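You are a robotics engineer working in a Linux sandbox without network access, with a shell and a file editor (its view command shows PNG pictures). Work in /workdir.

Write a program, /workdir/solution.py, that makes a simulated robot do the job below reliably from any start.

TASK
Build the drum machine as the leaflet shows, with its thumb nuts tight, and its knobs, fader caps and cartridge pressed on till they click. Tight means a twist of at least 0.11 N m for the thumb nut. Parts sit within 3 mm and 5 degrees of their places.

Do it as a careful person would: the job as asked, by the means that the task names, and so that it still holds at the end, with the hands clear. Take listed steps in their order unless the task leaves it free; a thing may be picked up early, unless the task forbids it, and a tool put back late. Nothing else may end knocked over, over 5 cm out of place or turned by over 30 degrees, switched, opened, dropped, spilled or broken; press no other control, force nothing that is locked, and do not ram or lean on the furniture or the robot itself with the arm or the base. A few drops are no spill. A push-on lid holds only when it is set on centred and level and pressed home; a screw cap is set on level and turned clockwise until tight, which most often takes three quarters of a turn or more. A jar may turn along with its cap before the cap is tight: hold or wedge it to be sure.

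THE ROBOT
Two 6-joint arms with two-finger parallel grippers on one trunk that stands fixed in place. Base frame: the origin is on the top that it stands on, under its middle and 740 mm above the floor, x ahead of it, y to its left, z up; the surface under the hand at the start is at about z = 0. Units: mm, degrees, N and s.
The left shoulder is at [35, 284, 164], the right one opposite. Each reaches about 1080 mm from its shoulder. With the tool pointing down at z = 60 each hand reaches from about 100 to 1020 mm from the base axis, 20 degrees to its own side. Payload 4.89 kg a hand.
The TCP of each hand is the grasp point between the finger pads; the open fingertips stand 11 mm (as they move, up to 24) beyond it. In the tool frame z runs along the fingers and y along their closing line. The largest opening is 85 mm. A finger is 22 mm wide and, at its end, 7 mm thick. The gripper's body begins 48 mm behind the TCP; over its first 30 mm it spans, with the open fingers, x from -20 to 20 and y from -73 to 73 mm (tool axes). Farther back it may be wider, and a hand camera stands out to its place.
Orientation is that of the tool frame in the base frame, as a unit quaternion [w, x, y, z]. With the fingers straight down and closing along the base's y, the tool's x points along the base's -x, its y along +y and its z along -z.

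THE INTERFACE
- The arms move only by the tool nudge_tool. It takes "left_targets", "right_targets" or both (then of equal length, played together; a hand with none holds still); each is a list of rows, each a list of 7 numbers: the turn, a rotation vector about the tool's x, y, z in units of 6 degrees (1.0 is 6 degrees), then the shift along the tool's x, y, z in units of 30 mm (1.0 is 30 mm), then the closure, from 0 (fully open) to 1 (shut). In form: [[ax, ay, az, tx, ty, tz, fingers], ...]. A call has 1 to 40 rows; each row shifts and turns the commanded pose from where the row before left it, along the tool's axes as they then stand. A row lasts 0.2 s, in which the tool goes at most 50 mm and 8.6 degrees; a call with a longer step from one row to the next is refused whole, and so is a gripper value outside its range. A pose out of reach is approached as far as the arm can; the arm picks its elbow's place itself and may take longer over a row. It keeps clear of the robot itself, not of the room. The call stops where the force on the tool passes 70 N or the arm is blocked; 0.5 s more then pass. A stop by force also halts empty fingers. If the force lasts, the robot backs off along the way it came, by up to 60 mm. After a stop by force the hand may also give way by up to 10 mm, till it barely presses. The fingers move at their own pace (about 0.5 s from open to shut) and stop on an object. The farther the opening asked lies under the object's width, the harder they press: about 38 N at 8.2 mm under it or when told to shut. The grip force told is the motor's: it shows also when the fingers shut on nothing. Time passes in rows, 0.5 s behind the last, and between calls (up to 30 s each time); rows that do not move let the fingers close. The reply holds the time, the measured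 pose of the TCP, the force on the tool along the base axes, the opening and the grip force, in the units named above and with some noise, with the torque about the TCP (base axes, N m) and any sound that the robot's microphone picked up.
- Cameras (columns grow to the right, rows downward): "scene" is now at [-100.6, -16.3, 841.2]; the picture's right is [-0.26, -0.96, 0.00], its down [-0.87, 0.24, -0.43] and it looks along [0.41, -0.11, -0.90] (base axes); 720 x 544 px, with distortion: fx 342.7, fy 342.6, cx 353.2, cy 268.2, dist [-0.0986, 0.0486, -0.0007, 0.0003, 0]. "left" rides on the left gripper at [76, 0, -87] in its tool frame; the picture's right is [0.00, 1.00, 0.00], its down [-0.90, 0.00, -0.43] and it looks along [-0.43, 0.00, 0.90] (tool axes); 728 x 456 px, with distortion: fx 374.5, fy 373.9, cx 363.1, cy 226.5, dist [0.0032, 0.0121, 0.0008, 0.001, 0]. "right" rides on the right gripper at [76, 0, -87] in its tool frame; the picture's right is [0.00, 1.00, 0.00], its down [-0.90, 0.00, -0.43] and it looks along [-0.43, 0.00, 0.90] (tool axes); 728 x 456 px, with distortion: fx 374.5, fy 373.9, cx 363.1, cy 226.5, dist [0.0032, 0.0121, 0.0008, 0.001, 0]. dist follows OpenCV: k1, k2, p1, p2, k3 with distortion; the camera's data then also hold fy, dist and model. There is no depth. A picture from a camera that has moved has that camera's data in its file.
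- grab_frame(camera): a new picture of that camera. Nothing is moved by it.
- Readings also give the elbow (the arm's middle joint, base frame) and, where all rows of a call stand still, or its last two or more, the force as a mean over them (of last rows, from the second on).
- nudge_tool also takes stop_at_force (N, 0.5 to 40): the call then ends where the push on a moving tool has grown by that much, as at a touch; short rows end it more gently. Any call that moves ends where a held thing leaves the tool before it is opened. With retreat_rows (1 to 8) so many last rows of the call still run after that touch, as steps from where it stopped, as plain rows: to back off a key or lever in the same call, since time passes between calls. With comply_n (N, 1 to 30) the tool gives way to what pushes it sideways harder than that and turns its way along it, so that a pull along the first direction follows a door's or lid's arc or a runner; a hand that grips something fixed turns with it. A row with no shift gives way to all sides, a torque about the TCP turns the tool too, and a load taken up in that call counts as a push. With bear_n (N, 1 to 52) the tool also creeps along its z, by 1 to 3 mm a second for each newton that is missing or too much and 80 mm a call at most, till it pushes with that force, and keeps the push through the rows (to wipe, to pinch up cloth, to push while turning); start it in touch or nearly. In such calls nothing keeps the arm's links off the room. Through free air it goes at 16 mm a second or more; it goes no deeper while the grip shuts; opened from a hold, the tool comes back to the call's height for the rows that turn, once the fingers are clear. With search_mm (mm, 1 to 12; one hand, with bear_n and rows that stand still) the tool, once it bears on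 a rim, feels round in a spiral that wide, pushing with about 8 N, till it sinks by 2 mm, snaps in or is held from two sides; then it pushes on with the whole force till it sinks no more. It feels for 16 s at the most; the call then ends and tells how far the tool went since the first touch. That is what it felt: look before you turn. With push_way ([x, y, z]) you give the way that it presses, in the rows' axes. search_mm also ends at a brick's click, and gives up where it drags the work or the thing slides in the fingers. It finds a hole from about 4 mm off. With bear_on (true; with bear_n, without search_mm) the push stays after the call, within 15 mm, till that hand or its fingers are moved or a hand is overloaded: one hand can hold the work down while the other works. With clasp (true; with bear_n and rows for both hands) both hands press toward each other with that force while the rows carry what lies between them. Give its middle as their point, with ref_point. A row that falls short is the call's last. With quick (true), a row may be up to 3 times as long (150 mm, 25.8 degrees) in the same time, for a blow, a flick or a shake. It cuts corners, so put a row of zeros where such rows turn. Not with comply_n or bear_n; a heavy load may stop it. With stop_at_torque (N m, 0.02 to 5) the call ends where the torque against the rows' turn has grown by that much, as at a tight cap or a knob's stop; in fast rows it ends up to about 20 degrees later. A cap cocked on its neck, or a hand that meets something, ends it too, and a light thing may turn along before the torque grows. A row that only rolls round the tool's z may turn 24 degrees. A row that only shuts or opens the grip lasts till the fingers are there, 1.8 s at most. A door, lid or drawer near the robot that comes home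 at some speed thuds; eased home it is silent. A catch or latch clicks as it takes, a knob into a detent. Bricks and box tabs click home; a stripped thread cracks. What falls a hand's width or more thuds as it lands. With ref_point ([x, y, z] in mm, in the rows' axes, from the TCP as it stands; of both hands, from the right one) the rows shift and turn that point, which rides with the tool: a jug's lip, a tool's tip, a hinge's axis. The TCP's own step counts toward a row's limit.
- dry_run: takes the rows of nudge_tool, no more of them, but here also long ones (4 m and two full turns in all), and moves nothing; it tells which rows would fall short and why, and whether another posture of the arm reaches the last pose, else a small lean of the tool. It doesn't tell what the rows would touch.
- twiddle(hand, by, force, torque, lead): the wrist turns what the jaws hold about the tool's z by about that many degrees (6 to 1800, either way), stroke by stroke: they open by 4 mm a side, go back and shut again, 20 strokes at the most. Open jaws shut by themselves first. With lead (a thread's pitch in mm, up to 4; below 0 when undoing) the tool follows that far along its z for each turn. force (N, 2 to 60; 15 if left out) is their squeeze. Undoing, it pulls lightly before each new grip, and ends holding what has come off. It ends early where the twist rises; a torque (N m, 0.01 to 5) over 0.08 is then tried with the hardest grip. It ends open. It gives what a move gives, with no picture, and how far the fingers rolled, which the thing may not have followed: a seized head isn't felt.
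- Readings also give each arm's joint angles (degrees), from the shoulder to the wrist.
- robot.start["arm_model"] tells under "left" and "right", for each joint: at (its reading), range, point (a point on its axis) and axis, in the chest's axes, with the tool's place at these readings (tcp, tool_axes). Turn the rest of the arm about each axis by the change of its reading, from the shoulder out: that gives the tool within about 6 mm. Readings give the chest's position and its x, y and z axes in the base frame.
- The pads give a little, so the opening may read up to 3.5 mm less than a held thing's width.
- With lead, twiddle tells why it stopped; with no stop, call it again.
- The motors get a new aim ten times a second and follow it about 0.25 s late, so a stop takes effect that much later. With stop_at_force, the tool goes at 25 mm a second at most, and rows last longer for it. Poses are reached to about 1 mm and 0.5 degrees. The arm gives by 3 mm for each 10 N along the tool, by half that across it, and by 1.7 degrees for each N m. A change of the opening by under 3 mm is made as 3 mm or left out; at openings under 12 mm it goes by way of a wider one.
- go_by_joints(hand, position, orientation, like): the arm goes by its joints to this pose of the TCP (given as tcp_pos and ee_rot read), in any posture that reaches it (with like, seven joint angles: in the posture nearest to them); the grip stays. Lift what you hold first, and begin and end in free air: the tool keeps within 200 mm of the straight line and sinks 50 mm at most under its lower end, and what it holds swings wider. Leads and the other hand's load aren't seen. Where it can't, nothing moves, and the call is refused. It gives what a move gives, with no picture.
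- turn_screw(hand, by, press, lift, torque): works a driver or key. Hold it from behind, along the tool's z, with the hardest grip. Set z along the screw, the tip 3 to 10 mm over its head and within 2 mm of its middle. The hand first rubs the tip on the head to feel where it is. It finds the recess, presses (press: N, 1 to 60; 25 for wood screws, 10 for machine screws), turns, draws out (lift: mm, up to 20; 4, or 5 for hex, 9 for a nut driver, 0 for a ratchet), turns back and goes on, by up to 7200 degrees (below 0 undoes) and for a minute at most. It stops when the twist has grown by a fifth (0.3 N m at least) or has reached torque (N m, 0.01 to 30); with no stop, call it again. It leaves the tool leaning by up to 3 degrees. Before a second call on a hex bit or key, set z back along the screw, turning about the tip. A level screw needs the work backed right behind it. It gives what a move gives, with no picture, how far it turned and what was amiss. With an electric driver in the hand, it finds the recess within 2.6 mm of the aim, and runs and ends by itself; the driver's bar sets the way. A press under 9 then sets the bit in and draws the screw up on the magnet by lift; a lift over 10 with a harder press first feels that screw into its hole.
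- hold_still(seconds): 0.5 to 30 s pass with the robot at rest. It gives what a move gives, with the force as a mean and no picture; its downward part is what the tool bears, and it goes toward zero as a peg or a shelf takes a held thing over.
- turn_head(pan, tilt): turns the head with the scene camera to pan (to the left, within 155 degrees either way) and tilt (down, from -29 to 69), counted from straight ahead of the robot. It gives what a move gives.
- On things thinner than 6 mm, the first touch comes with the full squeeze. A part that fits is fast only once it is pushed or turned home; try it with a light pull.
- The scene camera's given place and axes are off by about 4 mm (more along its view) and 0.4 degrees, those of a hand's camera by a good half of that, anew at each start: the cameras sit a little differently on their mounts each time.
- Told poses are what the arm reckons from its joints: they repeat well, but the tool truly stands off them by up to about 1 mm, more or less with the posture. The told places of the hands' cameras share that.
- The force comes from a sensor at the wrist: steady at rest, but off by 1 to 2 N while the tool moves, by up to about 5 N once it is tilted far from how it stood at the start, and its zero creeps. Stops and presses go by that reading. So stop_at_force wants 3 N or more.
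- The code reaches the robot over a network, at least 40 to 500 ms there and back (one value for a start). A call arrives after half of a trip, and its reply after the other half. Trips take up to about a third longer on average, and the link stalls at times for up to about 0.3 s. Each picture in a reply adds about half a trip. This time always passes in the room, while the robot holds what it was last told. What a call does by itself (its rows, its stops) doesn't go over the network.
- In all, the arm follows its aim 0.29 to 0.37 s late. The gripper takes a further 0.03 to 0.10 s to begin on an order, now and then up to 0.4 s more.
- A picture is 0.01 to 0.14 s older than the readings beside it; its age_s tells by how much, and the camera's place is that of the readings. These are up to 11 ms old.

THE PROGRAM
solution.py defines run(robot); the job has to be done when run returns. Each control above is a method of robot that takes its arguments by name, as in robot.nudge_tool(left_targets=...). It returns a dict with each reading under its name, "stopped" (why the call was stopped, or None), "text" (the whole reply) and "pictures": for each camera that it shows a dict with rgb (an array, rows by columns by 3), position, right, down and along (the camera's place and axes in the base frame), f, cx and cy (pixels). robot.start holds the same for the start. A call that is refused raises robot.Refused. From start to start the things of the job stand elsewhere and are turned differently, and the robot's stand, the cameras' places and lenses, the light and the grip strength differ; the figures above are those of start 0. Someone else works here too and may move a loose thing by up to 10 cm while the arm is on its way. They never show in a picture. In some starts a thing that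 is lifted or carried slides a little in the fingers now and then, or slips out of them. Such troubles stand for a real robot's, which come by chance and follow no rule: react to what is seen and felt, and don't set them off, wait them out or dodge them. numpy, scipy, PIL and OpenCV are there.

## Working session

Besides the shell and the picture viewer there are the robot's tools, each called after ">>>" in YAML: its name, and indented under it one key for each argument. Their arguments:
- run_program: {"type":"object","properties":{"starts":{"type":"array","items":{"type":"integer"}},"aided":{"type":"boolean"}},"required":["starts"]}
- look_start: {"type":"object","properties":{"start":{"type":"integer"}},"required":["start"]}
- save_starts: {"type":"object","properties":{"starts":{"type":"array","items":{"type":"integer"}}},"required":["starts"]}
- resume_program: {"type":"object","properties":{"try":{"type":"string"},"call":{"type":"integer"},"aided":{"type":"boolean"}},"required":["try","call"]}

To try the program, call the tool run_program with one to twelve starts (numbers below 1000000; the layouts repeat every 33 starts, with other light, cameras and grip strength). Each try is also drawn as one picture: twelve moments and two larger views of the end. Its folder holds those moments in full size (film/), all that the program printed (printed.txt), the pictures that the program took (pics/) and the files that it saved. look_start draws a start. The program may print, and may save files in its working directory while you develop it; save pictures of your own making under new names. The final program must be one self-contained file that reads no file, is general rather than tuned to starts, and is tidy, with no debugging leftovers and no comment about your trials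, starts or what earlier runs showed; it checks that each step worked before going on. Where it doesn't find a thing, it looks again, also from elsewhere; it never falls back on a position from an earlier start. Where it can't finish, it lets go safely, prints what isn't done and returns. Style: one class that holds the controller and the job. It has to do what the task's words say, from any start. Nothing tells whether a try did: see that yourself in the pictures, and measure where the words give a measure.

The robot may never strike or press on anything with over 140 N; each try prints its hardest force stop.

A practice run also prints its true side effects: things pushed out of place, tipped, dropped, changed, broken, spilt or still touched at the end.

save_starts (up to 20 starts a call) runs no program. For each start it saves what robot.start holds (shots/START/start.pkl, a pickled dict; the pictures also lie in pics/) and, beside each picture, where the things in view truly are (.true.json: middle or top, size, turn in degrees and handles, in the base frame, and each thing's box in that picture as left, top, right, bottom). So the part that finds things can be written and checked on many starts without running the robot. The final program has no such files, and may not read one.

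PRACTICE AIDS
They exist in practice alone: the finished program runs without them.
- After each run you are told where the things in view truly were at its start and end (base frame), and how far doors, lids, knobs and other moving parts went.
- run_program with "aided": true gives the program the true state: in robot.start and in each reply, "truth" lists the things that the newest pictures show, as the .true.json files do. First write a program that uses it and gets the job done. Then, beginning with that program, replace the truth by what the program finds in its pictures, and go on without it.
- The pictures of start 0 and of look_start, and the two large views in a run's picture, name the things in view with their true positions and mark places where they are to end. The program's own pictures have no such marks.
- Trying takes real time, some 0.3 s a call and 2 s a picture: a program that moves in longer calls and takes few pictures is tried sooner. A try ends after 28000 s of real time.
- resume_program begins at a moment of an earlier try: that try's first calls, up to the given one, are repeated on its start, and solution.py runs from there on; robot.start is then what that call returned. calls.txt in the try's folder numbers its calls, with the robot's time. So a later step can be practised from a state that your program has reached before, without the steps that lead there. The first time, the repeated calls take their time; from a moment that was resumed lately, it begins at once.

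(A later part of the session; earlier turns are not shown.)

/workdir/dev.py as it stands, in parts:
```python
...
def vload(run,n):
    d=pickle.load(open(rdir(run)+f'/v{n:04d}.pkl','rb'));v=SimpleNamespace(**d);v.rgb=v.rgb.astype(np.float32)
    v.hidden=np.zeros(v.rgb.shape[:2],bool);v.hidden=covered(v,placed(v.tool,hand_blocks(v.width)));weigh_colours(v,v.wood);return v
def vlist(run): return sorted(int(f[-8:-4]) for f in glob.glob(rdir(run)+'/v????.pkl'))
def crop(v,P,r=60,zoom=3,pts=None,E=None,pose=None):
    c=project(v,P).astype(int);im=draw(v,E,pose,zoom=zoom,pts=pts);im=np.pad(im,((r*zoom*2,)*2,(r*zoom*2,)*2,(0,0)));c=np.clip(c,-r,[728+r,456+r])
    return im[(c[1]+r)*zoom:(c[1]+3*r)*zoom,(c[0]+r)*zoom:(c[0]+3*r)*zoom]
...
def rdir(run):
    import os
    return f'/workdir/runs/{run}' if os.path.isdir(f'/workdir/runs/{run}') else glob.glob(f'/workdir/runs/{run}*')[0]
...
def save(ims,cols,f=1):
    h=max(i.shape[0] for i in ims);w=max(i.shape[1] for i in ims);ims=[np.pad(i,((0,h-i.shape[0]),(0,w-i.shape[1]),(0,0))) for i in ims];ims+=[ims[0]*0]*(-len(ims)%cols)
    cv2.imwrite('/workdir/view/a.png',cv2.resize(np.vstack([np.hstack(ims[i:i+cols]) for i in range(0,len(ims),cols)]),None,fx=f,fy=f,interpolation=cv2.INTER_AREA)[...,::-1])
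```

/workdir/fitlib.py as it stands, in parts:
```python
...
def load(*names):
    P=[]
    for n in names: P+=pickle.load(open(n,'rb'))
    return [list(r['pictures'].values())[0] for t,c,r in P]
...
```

```bash
cd /workdir; cat > dr.py <<'E'
from dev import *
def drops():
    for run in ('034_start9','034_start14','034_start25','034_start27'):
        for d in pickle.load(open(rdir(run)+'/drops.pkl','rb')):
            d['run']=run;d['views']=[n for n in vlist(run) if d['n']<n<=d['end']][-3:];yield SimpleNamespace(**d)
E
cat > s1.py <<'E'
from dr import *
import collections
g=collections.defaultdict(list)
for d in drops(): g[d.kind].append(d.t and (d.t['tilt'],round(np.hypot(*(d.drop[:2,3]-d.t['centre'][:2])))))
for k in g: print(k,str(g[k]).replace(', ',' '))
ims=[];seen=collections.Counter()
for d in drops():
    if not d.t: continue
    key=d.kind,round(d.t['tilt']/30);seen[key]+=1
    if seen[key]>1 or d.t['tilt']<5 and d.kind!='nut': continue
    for n in d.views:
        im=cv2.resize(crop(vload(d.run,n),np.array(d.t['centre'],float),42,3),(150,150),interpolation=cv2.INTER_AREA);cv2.putText(im,f"{d.kind} {d.t['tilt']}",(2,12),0,.45,(255,255,255));ims.append(im)
save(ims,9)
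E
python3 s1.py
```

```text
knob [(0 5) (90 8) None None None (90 81) None (90 10) (0 7) (180 55) None None (90 32) (90 26) None]
nut [(0 2) (0 2) (0 9) (180 33) (0 2) (180 34) (180 61) (0 2) (90 88) (90 8) (0 2) (90 36) (48 14) (90 14) (0 2)]
cap [None None None None None None None None]
cartridge [None None None None]
pad [(0 15) (180 63) (135 75) (95 22) (95 35) (95 23) None None None (95 89) (180 63) (95 72) (95 48) (0 7) (95 27) (180 65) (95 20) (0 37) (95 108) (180 98)]
```

View /workdir/view/a.png

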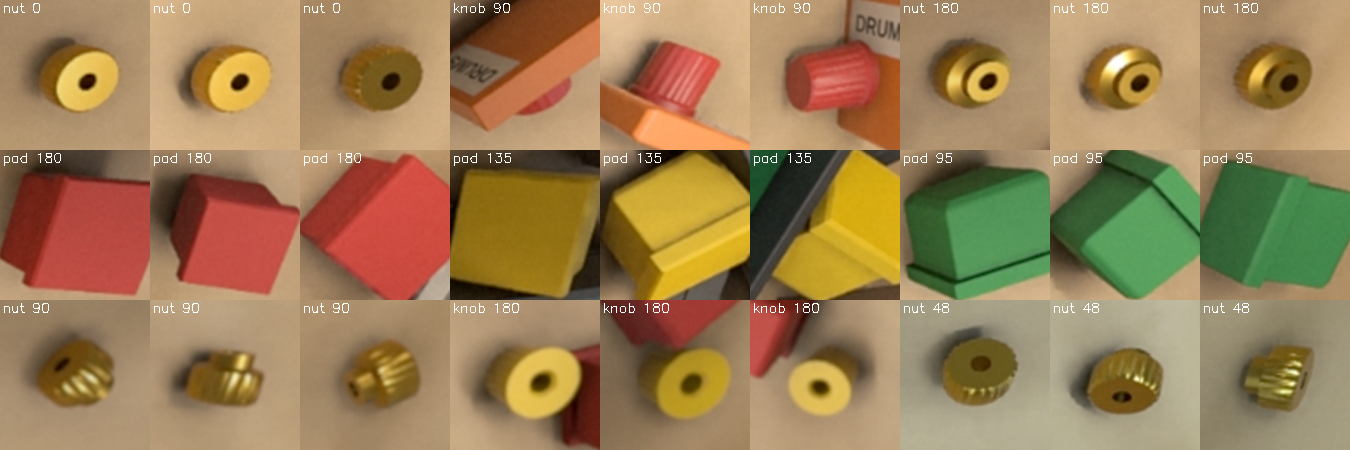

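```bash
cd /workdir && wc -l src/*.py && cat build.sh
```

```text
  171 src/a_geom.py
   60 src/b_body.py
  241 src/c_see.py
  170 src/d_kit.py
  371 src/e_room.py
  249 src/f_robot.py
  385 src/g_job.py
   96 src/x_debug.py
 1743 total
#!/bin/bash
# build.sh                      -> final
# build.sh dev [run:state|-] [until] [script.py]
cd /workdir
cat src/[a-g]_*.py > solution.py
if [ "$1" = dev ]; then
  cat src/x_debug.py >> solution.py
  echo "VERBOSE=${V:-0};CUT=${CUT:-70};UNTIL=${3:-99}" >> solution.py
  if [ -n "$2" ] && [ "$2" != - ]; then
    f=$(ls runs/${2%%:*}/state_${2##*:}.b64); echo "STATE='$(cat $f)'" >> solution.py
    python3 -c "import pickle,zlib,base64;print('resume','$f',pickle.loads(zlib.decompress(base64.b64decode(open('$f').read())))['n'])"
  else echo "STATE=None" >> solution.py; fi
  [ -n "$4" ] && cat $4 >> solution.py
fi
python3 -m py_compile solution.py
```

```bash
cd /workdir && cat src/a_geom.py src/b_body.py
```

```text
import functools
import itertools
from types import SimpleNamespace

import cv2
import numpy as np
from scipy.ndimage import gaussian_filter1d
from scipy.optimize import least_squares
from scipy.spatial.transform import Rotation


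# ---------------------------------------------------------------- poses (4 x 4, mm and degrees)

def shift(x=0.0, y=0.0, z=0.0):
    pose = np.eye(4)
    pose[:3, 3] = x, y, z
    return pose


def turn(x=0.0, y=0.0, z=0.0):
    """The turn by a rotation vector."""
    pose = np.eye(4)
    pose[:3, :3] = cv2.Rodrigues(np.radians([x, y, z], dtype=float))[0]
    return pose


def flat(x, y, yaw, z=0.0):
    return shift(x, y, z) @ turn(z=yaw)


def inverse(pose):
    return np.linalg.inv(pose)


def apply(pose, points):
    return np.asarray(points, float) @ pose[:3, :3].T + pose[:3, 3]


def rotvec(pose):
    return Rotation.from_matrix(pose[:3, :3]).as_rotvec(degrees=True)


def heading(pose):
    return np.degrees(np.arctan2(pose[1, 0], pose[0, 0]))


def lean(pose):
    """The angle between the pose's z axis and the vertical."""
    return np.degrees(np.arccos(min(1.0, abs(pose[2, 2]))))


def apart(a, b):
    """The distance and the angle between two poses."""
    return np.linalg.norm(a[:3, 3] - b[:3, 3]), np.linalg.norm(rotvec(inverse(a) @ b))


def raised(pose, dz):
    return shift(z=dz) @ pose


def at_height(pose, z):
    return raised(pose, z - pose[2, 3])


def levelled(pose):
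    """The nearest pose that stands upright on the table."""
    return flat(*pose[:2, 3], heading(pose))


def unit(v):
    return v / (np.linalg.norm(v, axis=-1, keepdims=True) + 1e-12)


def wrap(angle):
    return (angle + 180.0) % 360.0 - 180.0


DOWN = turn(y=180)


# ---------------------------------------------------------------- the arms
# The left arm mirrors the right one, so all of this is worked out for the right arm.

HANDS = ("right", "left")
ARM_BASE = np.array([60.0, -420.0, 164.0])
UPPER_ARM, FOREARM, WRIST_SIDE, WRIST_LINK, TOOL_LENGTH = 425.0, 392.0, 134.0, 100.0, 242.0
JOINT_RANGE = np.array([[-168, 168], [-93, 110], [12, 162], [-64, 271], [20, 160], [-171, 171]])
MIRROR = np.diag([1.0, -1.0, 1.0, 1.0])
UP = np.array([0.0, 0.0, 1.0])


def as_right(hand, pose):
    return pose if hand == "right" else MIRROR @ pose @ MIRROR


def arm_links(joints):
    """Points along the right arm, its sideways axis and its tool pose."""
    pan, lift, elbow, pitch, swing, roll = np.radians(joints)
    ahead, side = np.array([np.cos(pan), np.sin(pan), 0]), np.array([-np.sin(pan), np.cos(pan), 0])

    def along(angle):
        return np.sin(angle) * ahead + np.cos(angle) * UP

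    bend = ARM_BASE + UPPER_ARM * along(lift)
    wrist = bend + FOREARM * along(lift + elbow)
    link = along(lift + elbow - pitch + np.pi / 2)
    centre = wrist + WRIST_SIDE * side + WRIST_LINK * link
    z = np.sin(swing) * np.cross(side, link) + np.cos(swing) * side
    x = -np.cos(roll) * link - np.sin(roll) * np.cross(z, link)
    tool = np.eye(4)
    tool[:3] = np.column_stack([x, np.cross(z, x), z, centre + TOOL_LENGTH * z])
    return SimpleNamespace(bend=bend, wrist=wrist, link=link, centre=centre, side=side, tool=tool)


def arm_joints(hand, pose):
    """The joint angles (elbow up) that give this tool pose, or None."""
    pose = as_right(hand, pose)
    x, z = pose[:3, 0], pose[:3, 2]
    centre = pose[:3, 3] - TOOL_LENGTH * z - ARM_BASE
    radius = np.hypot(centre[0], centre[1])
    if radius < WRIST_SIDE + 10:
        return None
    pan = np.arctan2(centre[1], centre[0]) - np.arcsin(WRIST_SIDE / radius)
    ahead, side = np.array([np.cos(pan), np.sin(pan), 0]), np.array([-np.sin(pan), np.cos(pan), 0])
    link = unit(np.cross(z, side))
    wrist = centre - WRIST_LINK * link
    out, up = wrist @ ahead, wrist[2]
    cosine = (out ** 2 + up ** 2 - UPPER_ARM ** 2 - FOREARM ** 2) / (2 * UPPER_ARM * FOREARM)
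    if abs(cosine) > 1:
        return None
    elbow = np.arccos(cosine)
    lift = np.arctan2(out, up) - np.arctan2(FOREARM * np.sin(elbow), UPPER_ARM + FOREARM * cosine)
    pitch = lift + elbow + np.arctan2(link[2], link @ ahead)
    roll = np.arctan2(-x @ np.cross(z, link), -x @ link)
    return np.degrees([pan, lift, elbow, pitch, np.arccos(z @ side), roll])


def route(hand, start, end):
    """Tool poses from start to end, even in the joints and in height, or None."""
    first, last = arm_joints(hand, start), arm_joints(hand, end)
    if first is None or last is None:
        return None
    count = int(max(apart(start, end)[0] / 80, np.abs(last - first).max() / 40, abs(last[0] - first[0]) / 10)) + 1
    return [at_height(as_right(hand, arm_links(first + t * (last - first)).tool),
                      start[2, 3] + t * (end[2, 3] - start[2, 3]))
            for t in np.linspace(0, 1, count + 1)[1:]]


def steps_along(start, poses, step, angle):
    """Poses at most step and angle apart that lead from start through the given ones."""
    steps = []
    for pose in poses:
        way, spin = pose[:3, 3] - start[:3, 3], rotvec(inverse(start) @ pose)
        count = int(max(np.linalg.norm(way) / step, np.linalg.norm(spin) / angle)) + 1
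        steps += [shift(*way * t) @ start @ turn(*spin * t) for t in np.linspace(0, 1, count + 1)[1:]]
        start = pose
    return steps


def nearest_on(way, pose):
    return int(np.argmin([sum(apart(stop, pose)) for stop in way]))


def row_between(start, end, opening):
    change = inverse(start) @ end
    return [*map(float, rotvec(change) / 6), *map(float, change[:3, 3] / 30), float(np.clip(1 - opening / 85, 0, 1))]


def tip_reach(opening):
    """How far the fingertips stand beyond the TCP."""
    return np.sqrt(57.0 ** 2 - (opening / 2 - 5.6) ** 2) - 32.4


# ---------------------------------------------------------------- the robot's own bulk, as capsules

MAST = np.array([[30, 0, 0, -234, 0, 800, 15], [0, 0, 0, 0, 0, 25, 45]], float)
HAND_CAPSULES = np.array([[0, 0, -90, 0, 0, -150, 60], [0, 0, -170, 0, 0, -260, 48], [0, -42, -59, 0, 42, -59, 33],
                          [0, -20, 10, 0, 20, 10, 20], [91, -10, -98, 91, 10, -98, 14]], float)


def capsules(hand, joints):
    """The arm from the hand down to its base: rows of one end, the other end and the radius."""
    arm = arm_links(joints)
    out = np.empty((13, 7))
    out[:5, :6] = apply(arm.tool, HAND_CAPSULES[:, :6].reshape(-1, 3)).reshape(-1, 6)
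    out[:5, 6] = HAND_CAPSULES[:, 6]
    out[5:] = [[*arm.centre, *(arm.centre - 96 * arm.link), 66],
               [*(arm.wrist - 30 * arm.side), *(arm.wrist + 134 * arm.side), 50],
               [*arm.bend, *arm.wrist, 50],
               [*arm.bend, *(arm.bend + 125 * arm.side), 82],
               [*(ARM_BASE + 138 * arm.side), *(arm.bend + 138 * arm.side), 80],
               [*ARM_BASE, *(ARM_BASE + 150 * arm.side), 62],
               [*ARM_BASE[:2], 63, *ARM_BASE[:2], 152, 73],
               [*ARM_BASE[:2], 44, *ARM_BASE[:2], 48, 93]]
    return out if hand == "right" else out * [1, -1, 1, 1, -1, 1, 1]


def gap(first, second):
    """The least distance between two sets of capsules."""
    along = np.linspace(0, 1, 9)[:, None, None, None]
    offsets = first[:, None, :3] + along * (first[:, None, 3:6] - first[:, None, :3]) - second[:, :3]
    axes = second[:, 3:6] - second[:, :3]
    share = np.clip((offsets * axes).sum(-1) / (axes * axes).sum(-1), 0, 1)
    return (np.linalg.norm(offsets - share[..., None] * axes, axis=-1) - first[:, 6:] - second[:, 6]).min()


def own_clearance(hand, pose):
    """The room between the arm and the rest of its own side at this pose; below zero where it cannot go."""
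    joints = arm_joints(hand, pose)
    if joints is None or (joints < JOINT_RANGE[:, 0]).any() or (joints > JOINT_RANGE[:, 1]).any():
        return -1000.0
    body = capsules("right", joints)
    return min(gap(body[:7], body[9:]), gap(body[:10], MAST))


def body_at(hand, poses):
    return np.vstack([capsules(hand, arm_joints(hand, pose)) for pose in poses])


def hand_blocks(opening):
    """The fingers and their links as convex blocks in the tool frame."""
    tip, inner = tip_reach(opening), opening / 2

    def layer(half, near, far, z):
        return [(side * half, y, z) for side in (-1, 1) for y in (near, far)]

    blocks = [layer(11.3, inner, inner + 7.5, tip) + layer(11.3, inner, inner + 8, tip - 38),
              layer(8, inner + 5, inner + 12, tip - 11) + layer(14, inner + 1, inner + 19, tip - 42),
              layer(19.5, inner, inner + 18, tip - 45) + layer(15, inner + 20, inner + 33, tip - 55)
              + layer(19.5, 6, 64 + opening / 10, -85)]
    return [np.array(block) * [1, side, 1] for block in blocks for side in (1, -1)]
```

```bash
cd /workdir && cat src/c_see.py src/d_kit.py
```

```text
# ---------------------------------------------------------------- pictures

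MOUNT = shift(75.8, 0, -87.7) @ turn(y=-25.5) @ turn(z=90)


def told_pose(picture):
    left, _, right = np.linalg.svd(np.column_stack([picture["right"], picture["down"], picture["along"]]))
    pose = shift(*picture["position"])
    pose[:3, :3] = left @ right
    return pose


def make_view(picture, pose):
    lens = np.array([[picture["f"], 0, picture["cx"]], [0, picture["fy"], picture["cy"]], [0, 0, 1]])
    rgb = np.asarray(picture["rgb"], np.float32)
    return SimpleNamespace(rgb=rgb, pose=pose, lens=lens, dist=np.array(picture["dist"], float),
                           hidden=np.zeros(rgb.shape[:2], bool))


def project(view, points):
    """The pixels of these points; those behind or far beside the camera land outside the picture."""
    local = (np.asarray(points, float) - view.pose[:3, 3]) @ view.pose[:3, :3]
    depth = np.maximum(local[..., 2], 1e-3)
    x, y = np.clip(local[..., 0] / depth, -2, 2), np.clip(local[..., 1] / depth, -2, 2)
    k1, k2, p1, p2, k3 = view.dist
    r2 = x * x + y * y
    gain = 1 + r2 * (k1 + r2 * (k2 + r2 * k3))
    bent = np.stack([x * gain + 2 * p1 * x * y + p2 * (r2 + 2 * x * x),
                     y * gain + 2 * p2 * x * y + p1 * (r2 + 2 * y * y)], -1)
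    return bent * np.diag(view.lens)[:2] + view.lens[:2, 2]


def on_level(view, pixels, z):
    """Where the rays of these pixels meet the level z."""
    plain = cv2.undistortPoints(np.asarray(pixels, float).reshape(-1, 1, 2), view.lens, view.dist).reshape(-1, 2)
    rays = np.column_stack([plain, np.ones(len(plain))]) @ view.pose[:3, :3].T
    return view.pose[:3, 3] + rays * ((z - view.pose[2, 3]) / np.minimum(rays[:, 2:], -0.05))


def covered(view, blocks, margin=3):
    """The mask of the pixels that these convex blocks cover."""
    mask = np.zeros(view.hidden.shape, np.uint8)
    for block in blocks:
        cv2.fillConvexPoly(mask, cv2.convexHull(np.round(project(view, block)).astype(np.int32)), 1)
    return cv2.dilate(mask, np.ones((2 * margin + 1, 2 * margin + 1), np.uint8)) > 0


def large_patches(mask, size):
    return cv2.morphologyEx(mask.astype(np.uint8), cv2.MORPH_OPEN, np.ones((size, size), np.uint8))


def sample(image, pixels, outside=0):
    pixels = np.asarray(pixels, np.float32).reshape(len(pixels), -1, 2)
    return cv2.remap(np.asarray(image, np.float32), pixels[..., 0], pixels[..., 1], cv2.INTER_LINEAR,
                     borderValue=outside)


# ---------------------------------------------------------------- fitting edges
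# An edge is a row of a point, its direction, and the side from which it is seen (zero: any).

def line_edges(start, end, count, side=(0, 0, 0)):
    start, end = np.array(start, float), np.array(end, float)
    points = start + (end - start) * np.linspace(0, 1, count + 2)[1:-1, None]
    return np.hstack([points, np.tile([*unit(end - start), *side], (count, 1))])


def ring_edges(x, y, z, radius, count, facing=0):
    angle = np.arange(count) * 2 * np.pi / count
    out = np.column_stack([np.cos(angle), np.sin(angle), np.zeros(count)])
    return np.hstack([[x, y, z] + radius * out, np.cross(UP, out), facing * out])


def frame_edges(x, y, z, half_x, half_y, facing=0, pitch=6.0, leeway=0.0):
    """A rectangle; with facing 1 its sides count only from without, with -1 only from within, but for some leeway."""
    corners = [np.array([x + a * half_x, y + b * half_y, z]) for a, b in ((-1, -1), (1, -1), (1, 1), (-1, 1))]
    return np.vstack([line_edges(a, b, max(1, int(np.linalg.norm(b - a) / pitch)),
                                 facing * np.cross(unit(b - a), UP) + leeway * UP)
                      for a, b in zip(corners, corners[1:] + corners[:1])])


def moved_edges(pose, edges):
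    return np.hstack([apply(pose, edges[:, :3]), edges[:, 3:6] @ pose[:3, :3].T, edges[:, 6:] @ pose[:3, :3].T])


def edges_in_sight(view, edges, hidden):
    """Which edges can be seen, their pixels and their normals in the picture."""
    pixels = project(view, edges[:, :3])
    along = unit(project(view, edges[:, :3] + 0.1 * edges[:, 3:6]) - pixels)
    turned_to = (unit(view.pose[:3, 3] - edges[:, :3]) * edges[:, 6:]).sum(1)
    seen = ((turned_to > 0.02) | ~edges[:, 6:].any(1)) & (sample(hidden, pixels, 1)[:, 0] < 0.1)
    seen &= ((pixels > 6) & (pixels < np.array(hidden.shape[::-1]) - 7)).all(1)
    return seen, pixels[seen], along[seen] @ [[0, -1], [1, 0]]


def nearest_contrast(image, pixels, normals, reach):
    """How far along each normal the best edge lies, and whether there is one. In a one-channel image only falls count."""
    steps = np.arange(-reach - 3, reach + 3.01, 0.5)
    line = pixels[:, None] + normals[:, None] * steps[:, None]
    across = (normals @ [[0, 1], [-1, 0]])[:, None]
    profile = sum(sample(image, line + k * across) for k in (-1.2, 0, 1.2)) / 3
    if image.ndim == 2:
        slope = -5 * gaussian_filter1d(profile, 1.3, axis=1, order=1)
    else:
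        slope = np.linalg.norm(gaussian_filter1d(np.sqrt(profile + 8), 1.3, axis=1, order=1), axis=2)
    before, here, after = slope[:, 5:-7], slope[:, 6:-6], slope[:, 7:-5]
    merit = here * ((here >= before) & (here >= after)) * np.exp(-0.5 * (steps[6:-6] / reach) ** 2)
    rows, best = np.arange(len(pixels)), merit.argmax(1)
    a, b, c = before[rows, best], here[rows, best], after[rows, best]
    return steps[6:-6][best] + 0.25 * (a - c) / np.minimum(a - 2 * b + c, -1e-6), merit[rows, best] > 0.15


def nudged(pose, change):
    return pose @ shift(*change[:3]) @ turn(*change[3:6])


def outline(view, blocks, pose):
    """The edges of the silhouette of a body of convex blocks, with their normals outward."""
    pixels = [project(view, apply(pose, block)).astype(np.float32) for block in blocks]
    hulls = [cv2.convexHull(corners, clockwise=False, returnPoints=False)[:, 0] for corners in pixels]
    rows = []
    for index, (block, corners, hull) in enumerate(zip(blocks, pixels, hulls)):
        others = [pixels[k][hulls[k]] for k in range(len(blocks)) if k != index]
        for a, b in zip(hull, np.roll(hull, -1)):
            count = min(int(np.linalg.norm(corners[b] - corners[a]) / 3) + 1, 30)
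            for t in (np.arange(count) + 0.5) / count:
                spot = corners[a] + t * (corners[b] - corners[a])
                if all(cv2.pointPolygonTest(other, spot.tolist(), False) < 0 for other in others):
                    rows.append([*(block[a] + t * (block[b] - block[a])), *unit(block[b] - block[a]), 0, 0, 0])
    return np.array(rows).reshape(-1, 9)


def fit_edges(view, model, pose, spread, reaches=(8, 5, 3, 2, 2), hidden=None, paint=None):
    """Moves a model, within about spread (mm and degrees along its axes), till its edges lie on the picture's.

    The model is an array of edges or, with a paint (a map of one colour), a list of blocks whose outline is used.
    Gives the pose, and the share and the count of the edges in sight that were met."""
    hidden = view.hidden if hidden is None else hidden
    change = np.zeros(7)
    prior = np.diag(1 / np.square([*spread, 1e-3 if paint is None else 0.8]))
    fit = SimpleNamespace(pose=pose, share=0.0, count=0)
    for reach in reaches:
        now = nudged(pose, change)
        edges = model if paint is None else outline(view, model, now)
        seen, pixels, normals = edges_in_sight(view, moved_edges(now, edges), hidden)
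        if seen.sum() < 10:
            return SimpleNamespace(pose=pose, share=0.0, count=0)
        offsets, found = nearest_contrast(view.rgb if paint is None else paint, pixels, normals, reach)
        offsets -= change[6] - (0 if paint is None else 0.3)
        slopes = [((project(view, apply(nudged(pose, change[:6] + 0.01 * axis), edges[seen, :3])) - pixels)
                   * normals).sum(1) / 0.01 for axis in np.eye(6)]
        slopes, step = np.column_stack(slopes + [np.ones(len(pixels))]), np.zeros(7)
        for scale in (0.6, 0.4, 0.3, 0.25, 0.25, 0.25):
            weights = found / (1 + ((offsets - slopes @ step) / (scale * reach)) ** 2) ** 2
            step = np.linalg.solve(slopes.T @ (slopes * weights[:, None]) + prior,
                                   slopes.T @ (weights * offsets) - prior @ change)
        change = change + step
        good = found & (np.abs(offsets - slopes @ step) < 0.8)
        fit = SimpleNamespace(pose=nudged(pose, change), share=good.mean(), count=good.sum())
    return fit


def fit_mount(sightings):
    """Where the camera sits on the hand, from pairs of the tool's pose and the case's pose before the camera."""
    first = sightings[0][0] @ MOUNT @ sightings[0][1]
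    level = flat(*first[:2, 3], heading(first))

    def misses(x):
        errors = [inverse(nudged(level, x[6:])) @ tool @ nudged(MOUNT, x) @ seen for tool, seen in sightings]
        return np.concatenate([np.r_[error[:3, 3] / 0.35, rotvec(error) / 0.12] for error in errors]
                              + [x / [1.5, 1.5, 2.5, 0.2, 0.2, 0.2, 20, 20, 0.5, 0.1, 0.1, 5]])

    return nudged(MOUNT, least_squares(misses, np.zeros(12), loss="soft_l1", f_scale=2.0).x)


# ---------------------------------------------------------------- colours
# A tint is log(red / green) and log(blue / green), less the table's, so that light and cast drop out.
# A second tint is that of the same plastic with a sheen on it.

TINTS = {"red": [(0.88, 0.17), (0.5, 0.3)], "yellow": [(0.05, -0.8)], "green": [(-0.9, -0.29), (-0.65, -0.02)],
         "blue": [(-0.6, 0.8)]}


def weigh_colours(view, wood=None):
    """Adds the maps of tint, light and bare table to a view. Gives the table's tint, sought near wood."""
    logs = np.log(cv2.GaussianBlur(view.rgb, (0, 0), 0.7) + 6)
    tint, light = logs[..., ::2] - logs[..., 1:2], logs.max(2)
    some = tint[::4, ::4][~view.hidden[::4, ::4]]
    if wood is None:
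        counts, red, blue = np.histogram2d(*some.T, bins=20, range=[[-0.1, 0.5], [-0.75, -0.15]])
        row, column = np.unravel_index(cv2.GaussianBlur(counts, (3, 3), 0).argmax(), counts.shape)
        wood = np.array([red[row], blue[column]]) + 0.015
    for _ in range(3):
        near = some[np.linalg.norm(some - wood, axis=1) < 0.07]
        wood = np.median(near, 0) if len(near) > 1000 else wood
    view.tint = (tint - wood).astype(np.float32)
    woody = (np.linalg.norm(cv2.blur(view.tint, (3, 3)), axis=2) < 0.13) & ~view.hidden
    usual = np.median(light[woody]) if woody.sum() > 5000 else np.median(light)
    weights = (woody & (light > usual - 0.7)).astype(np.float32)
    view.light = light - (cv2.blur(light * weights, (91, 91)) + 0.02 * usual) / (cv2.blur(weights, (91, 91)) + 0.02)
    view.table = woody & (view.light > -0.6)
    view.paints = {}
    return wood


def paint_of(view, colour):
    """A map that is about 1 on this colour and about 0 on the table."""
    if colour in view.paints:
        return view.paints[colour]
    red, blue = view.tint[..., 0], view.tint[..., 1]
    if colour == "black":
        paint = np.minimum(0.35 * np.clip(2.6 * blue - 1.6 * red, 0, 1) - 0.6 * view.light, 0.3 - 1.5 * view.light)
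        paint -= 3 * np.maximum(np.hypot(red, blue) - 0.5, 0)
    elif colour == "orange":
        paint = np.minimum(2.0 * red, -2.6 * blue).clip(0, 1) * np.clip(2.0 + 2.0 * view.light, 0, 1)
        for contour in cv2.findContours((paint > 0.7).astype(np.uint8), cv2.RETR_EXTERNAL, cv2.CHAIN_APPROX_NONE)[0]:
            paint = np.maximum(paint, cv2.fillConvexPoly(np.zeros_like(paint), cv2.convexHull(contour), 0.9))
    else:
        paint = np.max([(a * red + b * blue - np.abs(b * red - a * blue)) / (a * a + b * b) for a, b in TINTS[colour]], 0)
        if colour == "yellow":
            glare = np.maximum(2 * view.light - 0.5, (view.rgb[..., :2].min(2) - 205) / 40)
            paint = np.maximum(paint, np.minimum(glare, 2.0 - 4 * blue))
    view.paints[colour] = np.clip(paint, 0, 1.2).astype(np.float32)
    return view.paints[colour]


def blobs(view, colour):
    """The patches of one colour: their middle, hull, area and how much of their border is bare table."""
    mask = large_patches((paint_of(view, colour) > 0.42) & ~view.hidden, 3)
    found = []
    for contour in cv2.findContours(mask, cv2.RETR_EXTERNAL, cv2.CHAIN_APPROX_NONE)[0]:
        hull = cv2.convexHull(contour)
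        moments = cv2.moments(hull)
        if not 50 < moments["m00"] < 40000:
            continue
        middle = np.array([moments["m10"], moments["m01"]]) / moments["m00"]
        rim = contour[:, 0] + 5 * unit(contour[:, 0] - middle)
        found.append(SimpleNamespace(middle=middle, hull=hull[:, 0].astype(float), area=moments["m00"],
                                     bare=sample(view.table, rim).mean(), cut=sample(view.hidden, rim, 1).mean()))
    return found


# ---------------------------------------------------------------- the kit
# Case and panel share a frame: x along the long side, y to the back, z up from the underside.

COLOURS = ("red", "yellow", "green", "blue")
COLUMNS = (-92.0, -48.0, -4.0, 40.0)
WELL_ROWS = (-11.0, -55.0)
POT_ROW = 50.0
STUDS = ((-130.0, 70.0), (130.0, -70.0), (130.0, 70.0), (-130.0, -70.0))
LEVERS = ((75.0, -45.0), (103.0, -20.0))
SOCKET = (84.0, 50.0)
BOARD, PANEL_SEAT, PANEL_THICKNESS, PITCH = 14.0, 34.0, 3.0, 0.8


def block(half_x, half_y, bottom, top, x=0.0, y=0.0):
    return np.array([(x + a * half_x, y + b * half_y, z) for z in (bottom, top) for a in (-1, 1) for b in (-1, 1)])


def drum(radius, bottom, top, x=0.0, y=0.0, count=24):
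    return np.vstack([ring_edges(x, y, z, radius, count)[:, :3] for z in (bottom, top)])


CASE_EDGES = np.vstack(
    [ring_edges(x, y, BOARD, 9, 12) for x in COLUMNS for y in WELL_ROWS]
    + [frame_edges(x, y, 18.8, 16.5, 16.5) for x in COLUMNS for y in WELL_ROWS]
    + [frame_edges(-26, -33, 18.8, 87, 43)]
    + [frame_edges(x, POT_ROW, z, 8, 8, facing, 5) for x in COLUMNS for z, facing in ((14.4, 1), (27.7, -1))]
    + [frame_edges(x, -32, 27.6, 5, 32) for x, _ in LEVERS]
    + [line_edges((-140, side * 84.6, 33.8), (140, side * 84.6, 33.8), 28, (0, -side, 0)) for side in (-1, 1)]
    + [line_edges((side * 154.7, -80, 32.8), (side * 154.7, 80, 32.8), 16, (-side, 0, 0)) for side in (-1, 1)])
PANEL_EDGES = np.vstack(
    [ring_edges(x, POT_ROW, PANEL_THICKNESS, 16, 24) for x in COLUMNS]
    + [frame_edges(x, 10, PANEL_THICKNESS, 18, 2) for x in COLUMNS]
    + [frame_edges(x, y, PANEL_THICKNESS, 15.1, 15.1, 1) for x in COLUMNS for y in WELL_ROWS]
    + [ring_edges(x, y, PANEL_THICKNESS, 3.25, 8, 1) for x, y in STUDS]
    + [frame_edges(x, -32, PANEL_THICKNESS, 2.6, 25.5, 1) for x, _ in LEVERS]
    + [frame_edges(*SOCKET, PANEL_THICKNESS, 22.1, 6.1, 1), frame_edges(0, 0, PANEL_THICKNESS, 145, 85, -1, 7, 0.35)])

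# Each part as convex blocks about its own axis, and the ways in which it can rest.
SHAPES = {"pad": [block(15.7, 15.7, 0, 4), np.vstack([block(13.65, 13.65, 4, 26), block(11, 11, 5, 30)])],
          "knob": [np.vstack([drum(10.3, 0, 2), drum(8.6, 17, 18)[24:]])],
          "nut": [drum(9.3, 5.8, 15), drum(5.5, 0, 5.8)],
          "cap": [np.vstack([block(12, 7, 0, 10.4), block(9, 6, 11, 16.6)])],
          "cartridge": [block(20, 5.3, 0, 42)]}
STANDING = np.eye(4)
CAP_LYING = shift(y=8, z=7) @ turn(x=90)
IN_HOLDER = shift(z=4.3)
AS_LAID_OUT = {"pad": [STANDING], "knob": [STANDING], "nut": [STANDING], "cap": [CAP_LYING, STANDING],
               "cartridge": [IN_HOLDER]}
YAW_PERIOD = {"pad": 90, "knob": 1, "nut": 1, "cap": 360, "cartridge": 180}
KINDS_OF = {"red": ("pad", "knob"), "yellow": ("pad", "knob", "nut"), "green": ("pad", "knob"),
            "blue": ("pad", "knob"), "black": ("cap",), "orange": ("cartridge",)}
COMPASS = ring_edges(0, 0, 0, 1, 20)[:, :2]


# ---------------------------------------------------------------- finding things in a view

def find_unit(view, edges, height, floor=0.0, tipping=0.2):
    """The case or the panel that rests at floor, from two of its four coloured marks at this height; or None."""
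    marks = []
    for x, colour in zip(COLUMNS, COLOURS):
        for blob in blobs(view, colour):
            spot = on_level(view, blob.middle, height)[0]
            width = np.ptp(on_level(view, blob.hull, height)[:, :2] @ COMPASS.T, axis=0)
            if blob.bare < 0.5 and 10 < width.min() and width.max() < 44:
                marks.append((x, spot))
    best = None
    for (x, spot), (other_x, other) in itertools.combinations(marks, 2):
        way = other - spot
        if x == other_x or abs(np.linalg.norm(way) - (other_x - x)) > 6 + tipping:
            continue
        guess = flat(*spot[:2], np.degrees(np.arctan2(way[1], way[0])), floor) @ shift(-x, -POT_ROW)
        if best is not None and apart(guess, best.pose)[0] < 15 and apart(guess, best.pose)[1] < 8:
            continue
        fit = fit_edges(view, edges, guess, [5, 5, 1 + 2.5 * tipping, tipping, tipping, 3], (9, 6, 6, 4, 3, 2, 2))
        if fit.share > 0.6 and fit.count > (120 if best is None else best.count):
            best = fit
    return best


def refind(view, edges, pose, spread, hidden=None):
    """The fit of the case or the panel close to where it is expected, or None."""
    best = max((fit_edges(view, edges, pose, spread, reaches, hidden)
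                for reaches in ((5, 3, 2, 2), (8, 5, 3, 2, 2), (14, 10, 7, 5, 3, 2, 2))), key=lambda fit: fit.count)
    return best if best.count >= 35 and best.share > (0.55 if best.count > 70 else 0.7) else None


def find_loose_panel(view):
    """The panel, lying on the table or else askew on something; or None."""
    fits = (find_unit(view, PANEL_EDGES, floor + PANEL_THICKNESS, floor, tipping)
            for floor, tipping in ((0, 0.2), (48, 3.0), (24, 5.0)))
    return next((fit for fit in fits if fit is not None), None)


def find_held_panel(view, grip):
    """The tool's pose at which this grip would put the panel where it is seen to hang; it may have turned or sagged."""
    edges = moved_edges(inverse(grip), PANEL_EDGES)
    fits = (refind(view, edges, view.tool @ turn(sag, pitch, yaw), [3, 1, 3, 2, 2, 2])
            for sag, pitch, yaw in itertools.product((0, -3, 3), (0, -4, 4), (0, -4, 4, -8, 8)))
    return max((fit for fit in fits if fit is not None), key=lambda fit: fit.count, default=None)


def visible_blocks(kind, rest):
    blocks = [apply(rest, piece) for piece in SHAPES[kind]]
    return [np.maximum(piece, [-99, -99, 15]) for piece in blocks] if rest is IN_HOLDER else blocks


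def match_part(view, blob, kind, colour, rest, floor=0.0):
    """The pose in which a part of this kind, resting so, explains the blob best; or None."""
    blocks = visible_blocks(kind, rest)
    corners = np.vstack(blocks)
    spot = on_level(view, blob.middle, floor + corners[:, 2].min() + np.ptp(corners[:, 2]) / 2)[0]
    scale = view.lens[0, 0] / np.linalg.norm(spot - view.pose[:3, 3])
    period = YAW_PERIOD[kind] if lean(rest) < 30 else 360
    guesses = [flat(*spot[:2], yaw, floor) for yaw in range(0, period, 10)]
    misses = ((blob.hull @ COMPASS.T).max(0) + 1.2
              - (project(view, [apply(guess, corners) for guess in guesses]) @ COMPASS.T).max(1))
    slides = misses @ COMPASS / 10
    errors = np.sqrt(np.mean((misses - slides @ COMPASS.T) ** 2, axis=1))
    best, tipping = None, 3.0 if rest is IN_HOLDER else 0.01
    for index in range(len(guesses)):
        if errors[index] > min(errors[index - 1], errors[(index + 1) % len(errors)], 1.0 + 1.8 * scale):
            continue
        here, there = on_level(view, [blob.middle, blob.middle + slides[index]], spot[2])
        fit = fit_edges(view, blocks, shift(*(there - here)) @ guesses[index], [3, 3, 0.01, tipping, 0.01, 10],
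                        (4, 3, 2, 2), paint=paint_of(view, colour))
        merit = fit.share - 0.15 * errors[index] / (1 + scale)
        if fit.share > 0.5 and (best is None or merit > best.merit):
            level = flat(*apply(fit.pose, [0, 0, 36 * (rest is IN_HOLDER)])[:2], heading(fit.pose), floor)
            best = SimpleNamespace(kind=kind, colour=colour, pose=level @ rest, merit=merit, scale=scale,
                                   pixel=blob.middle)
    return best


def label_forward(view, pose):
    """The cartridge's pose with the label on its front, or None if the view shows neither broad face."""
    if unit(view.pose[:3, 3] - apply(pose, [0, 0, 28])) @ pose[:3, 1] > 0:
        pose = pose @ turn(z=180)
    if unit(view.pose[:3, 3] - apply(pose, [0, 0, 28])) @ pose[:3, 1] > -0.3:
        return None
    face = apply(pose, [(x, -6, z) for x in range(-10, 11, 4) for z in (24, 27, 30)])
    return pose if np.median(sample(view.tint[..., 1], project(view, face))) > -0.3 else pose @ turn(z=180)


def has_bore(view, pose):
    """Whether the middle of this part's top is much darker than the ring around it."""
    middle = sample(view.light, project(view, apply(pose, ring_edges(0, 0, 15, 1, 6)[:, :3]))).mean()
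    return middle < np.median(sample(view.light, project(view, apply(pose, ring_edges(0, 0, 15, 6, 12)[:, :3])))) - 0.3


def find_parts(view):
    """The loose parts that stand or lie on the bare table in a view."""
    parts = []
    for colour, kinds in KINDS_OF.items():
        for blob in blobs(view, colour):
            if blob.cut > 0.1 or blob.bare < {"orange": 0.0, "black": 0.6}.get(colour, 0.35):
                continue
            matches = [match_part(view, blob, kind, colour, rest) for kind in kinds for rest in AS_LAID_OUT[kind]]
            matches = [match for match in matches if match is not None]
            if colour == "yellow" and any(match.kind != "pad" and has_bore(view, match.pose) for match in matches):
                matches = [match for match in matches if match.kind == "nut"]
            else:
                matches = [match for match in matches if match.kind != "nut"]
            if matches:
                part = max(matches, key=lambda match: match.merit)
                turned = label_forward(view, part.pose) if part.kind == "cartridge" else part.pose
                part.pose, part.oriented = part.pose if turned is None else turned, turned is not None
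                parts.append(part)
    return parts
```

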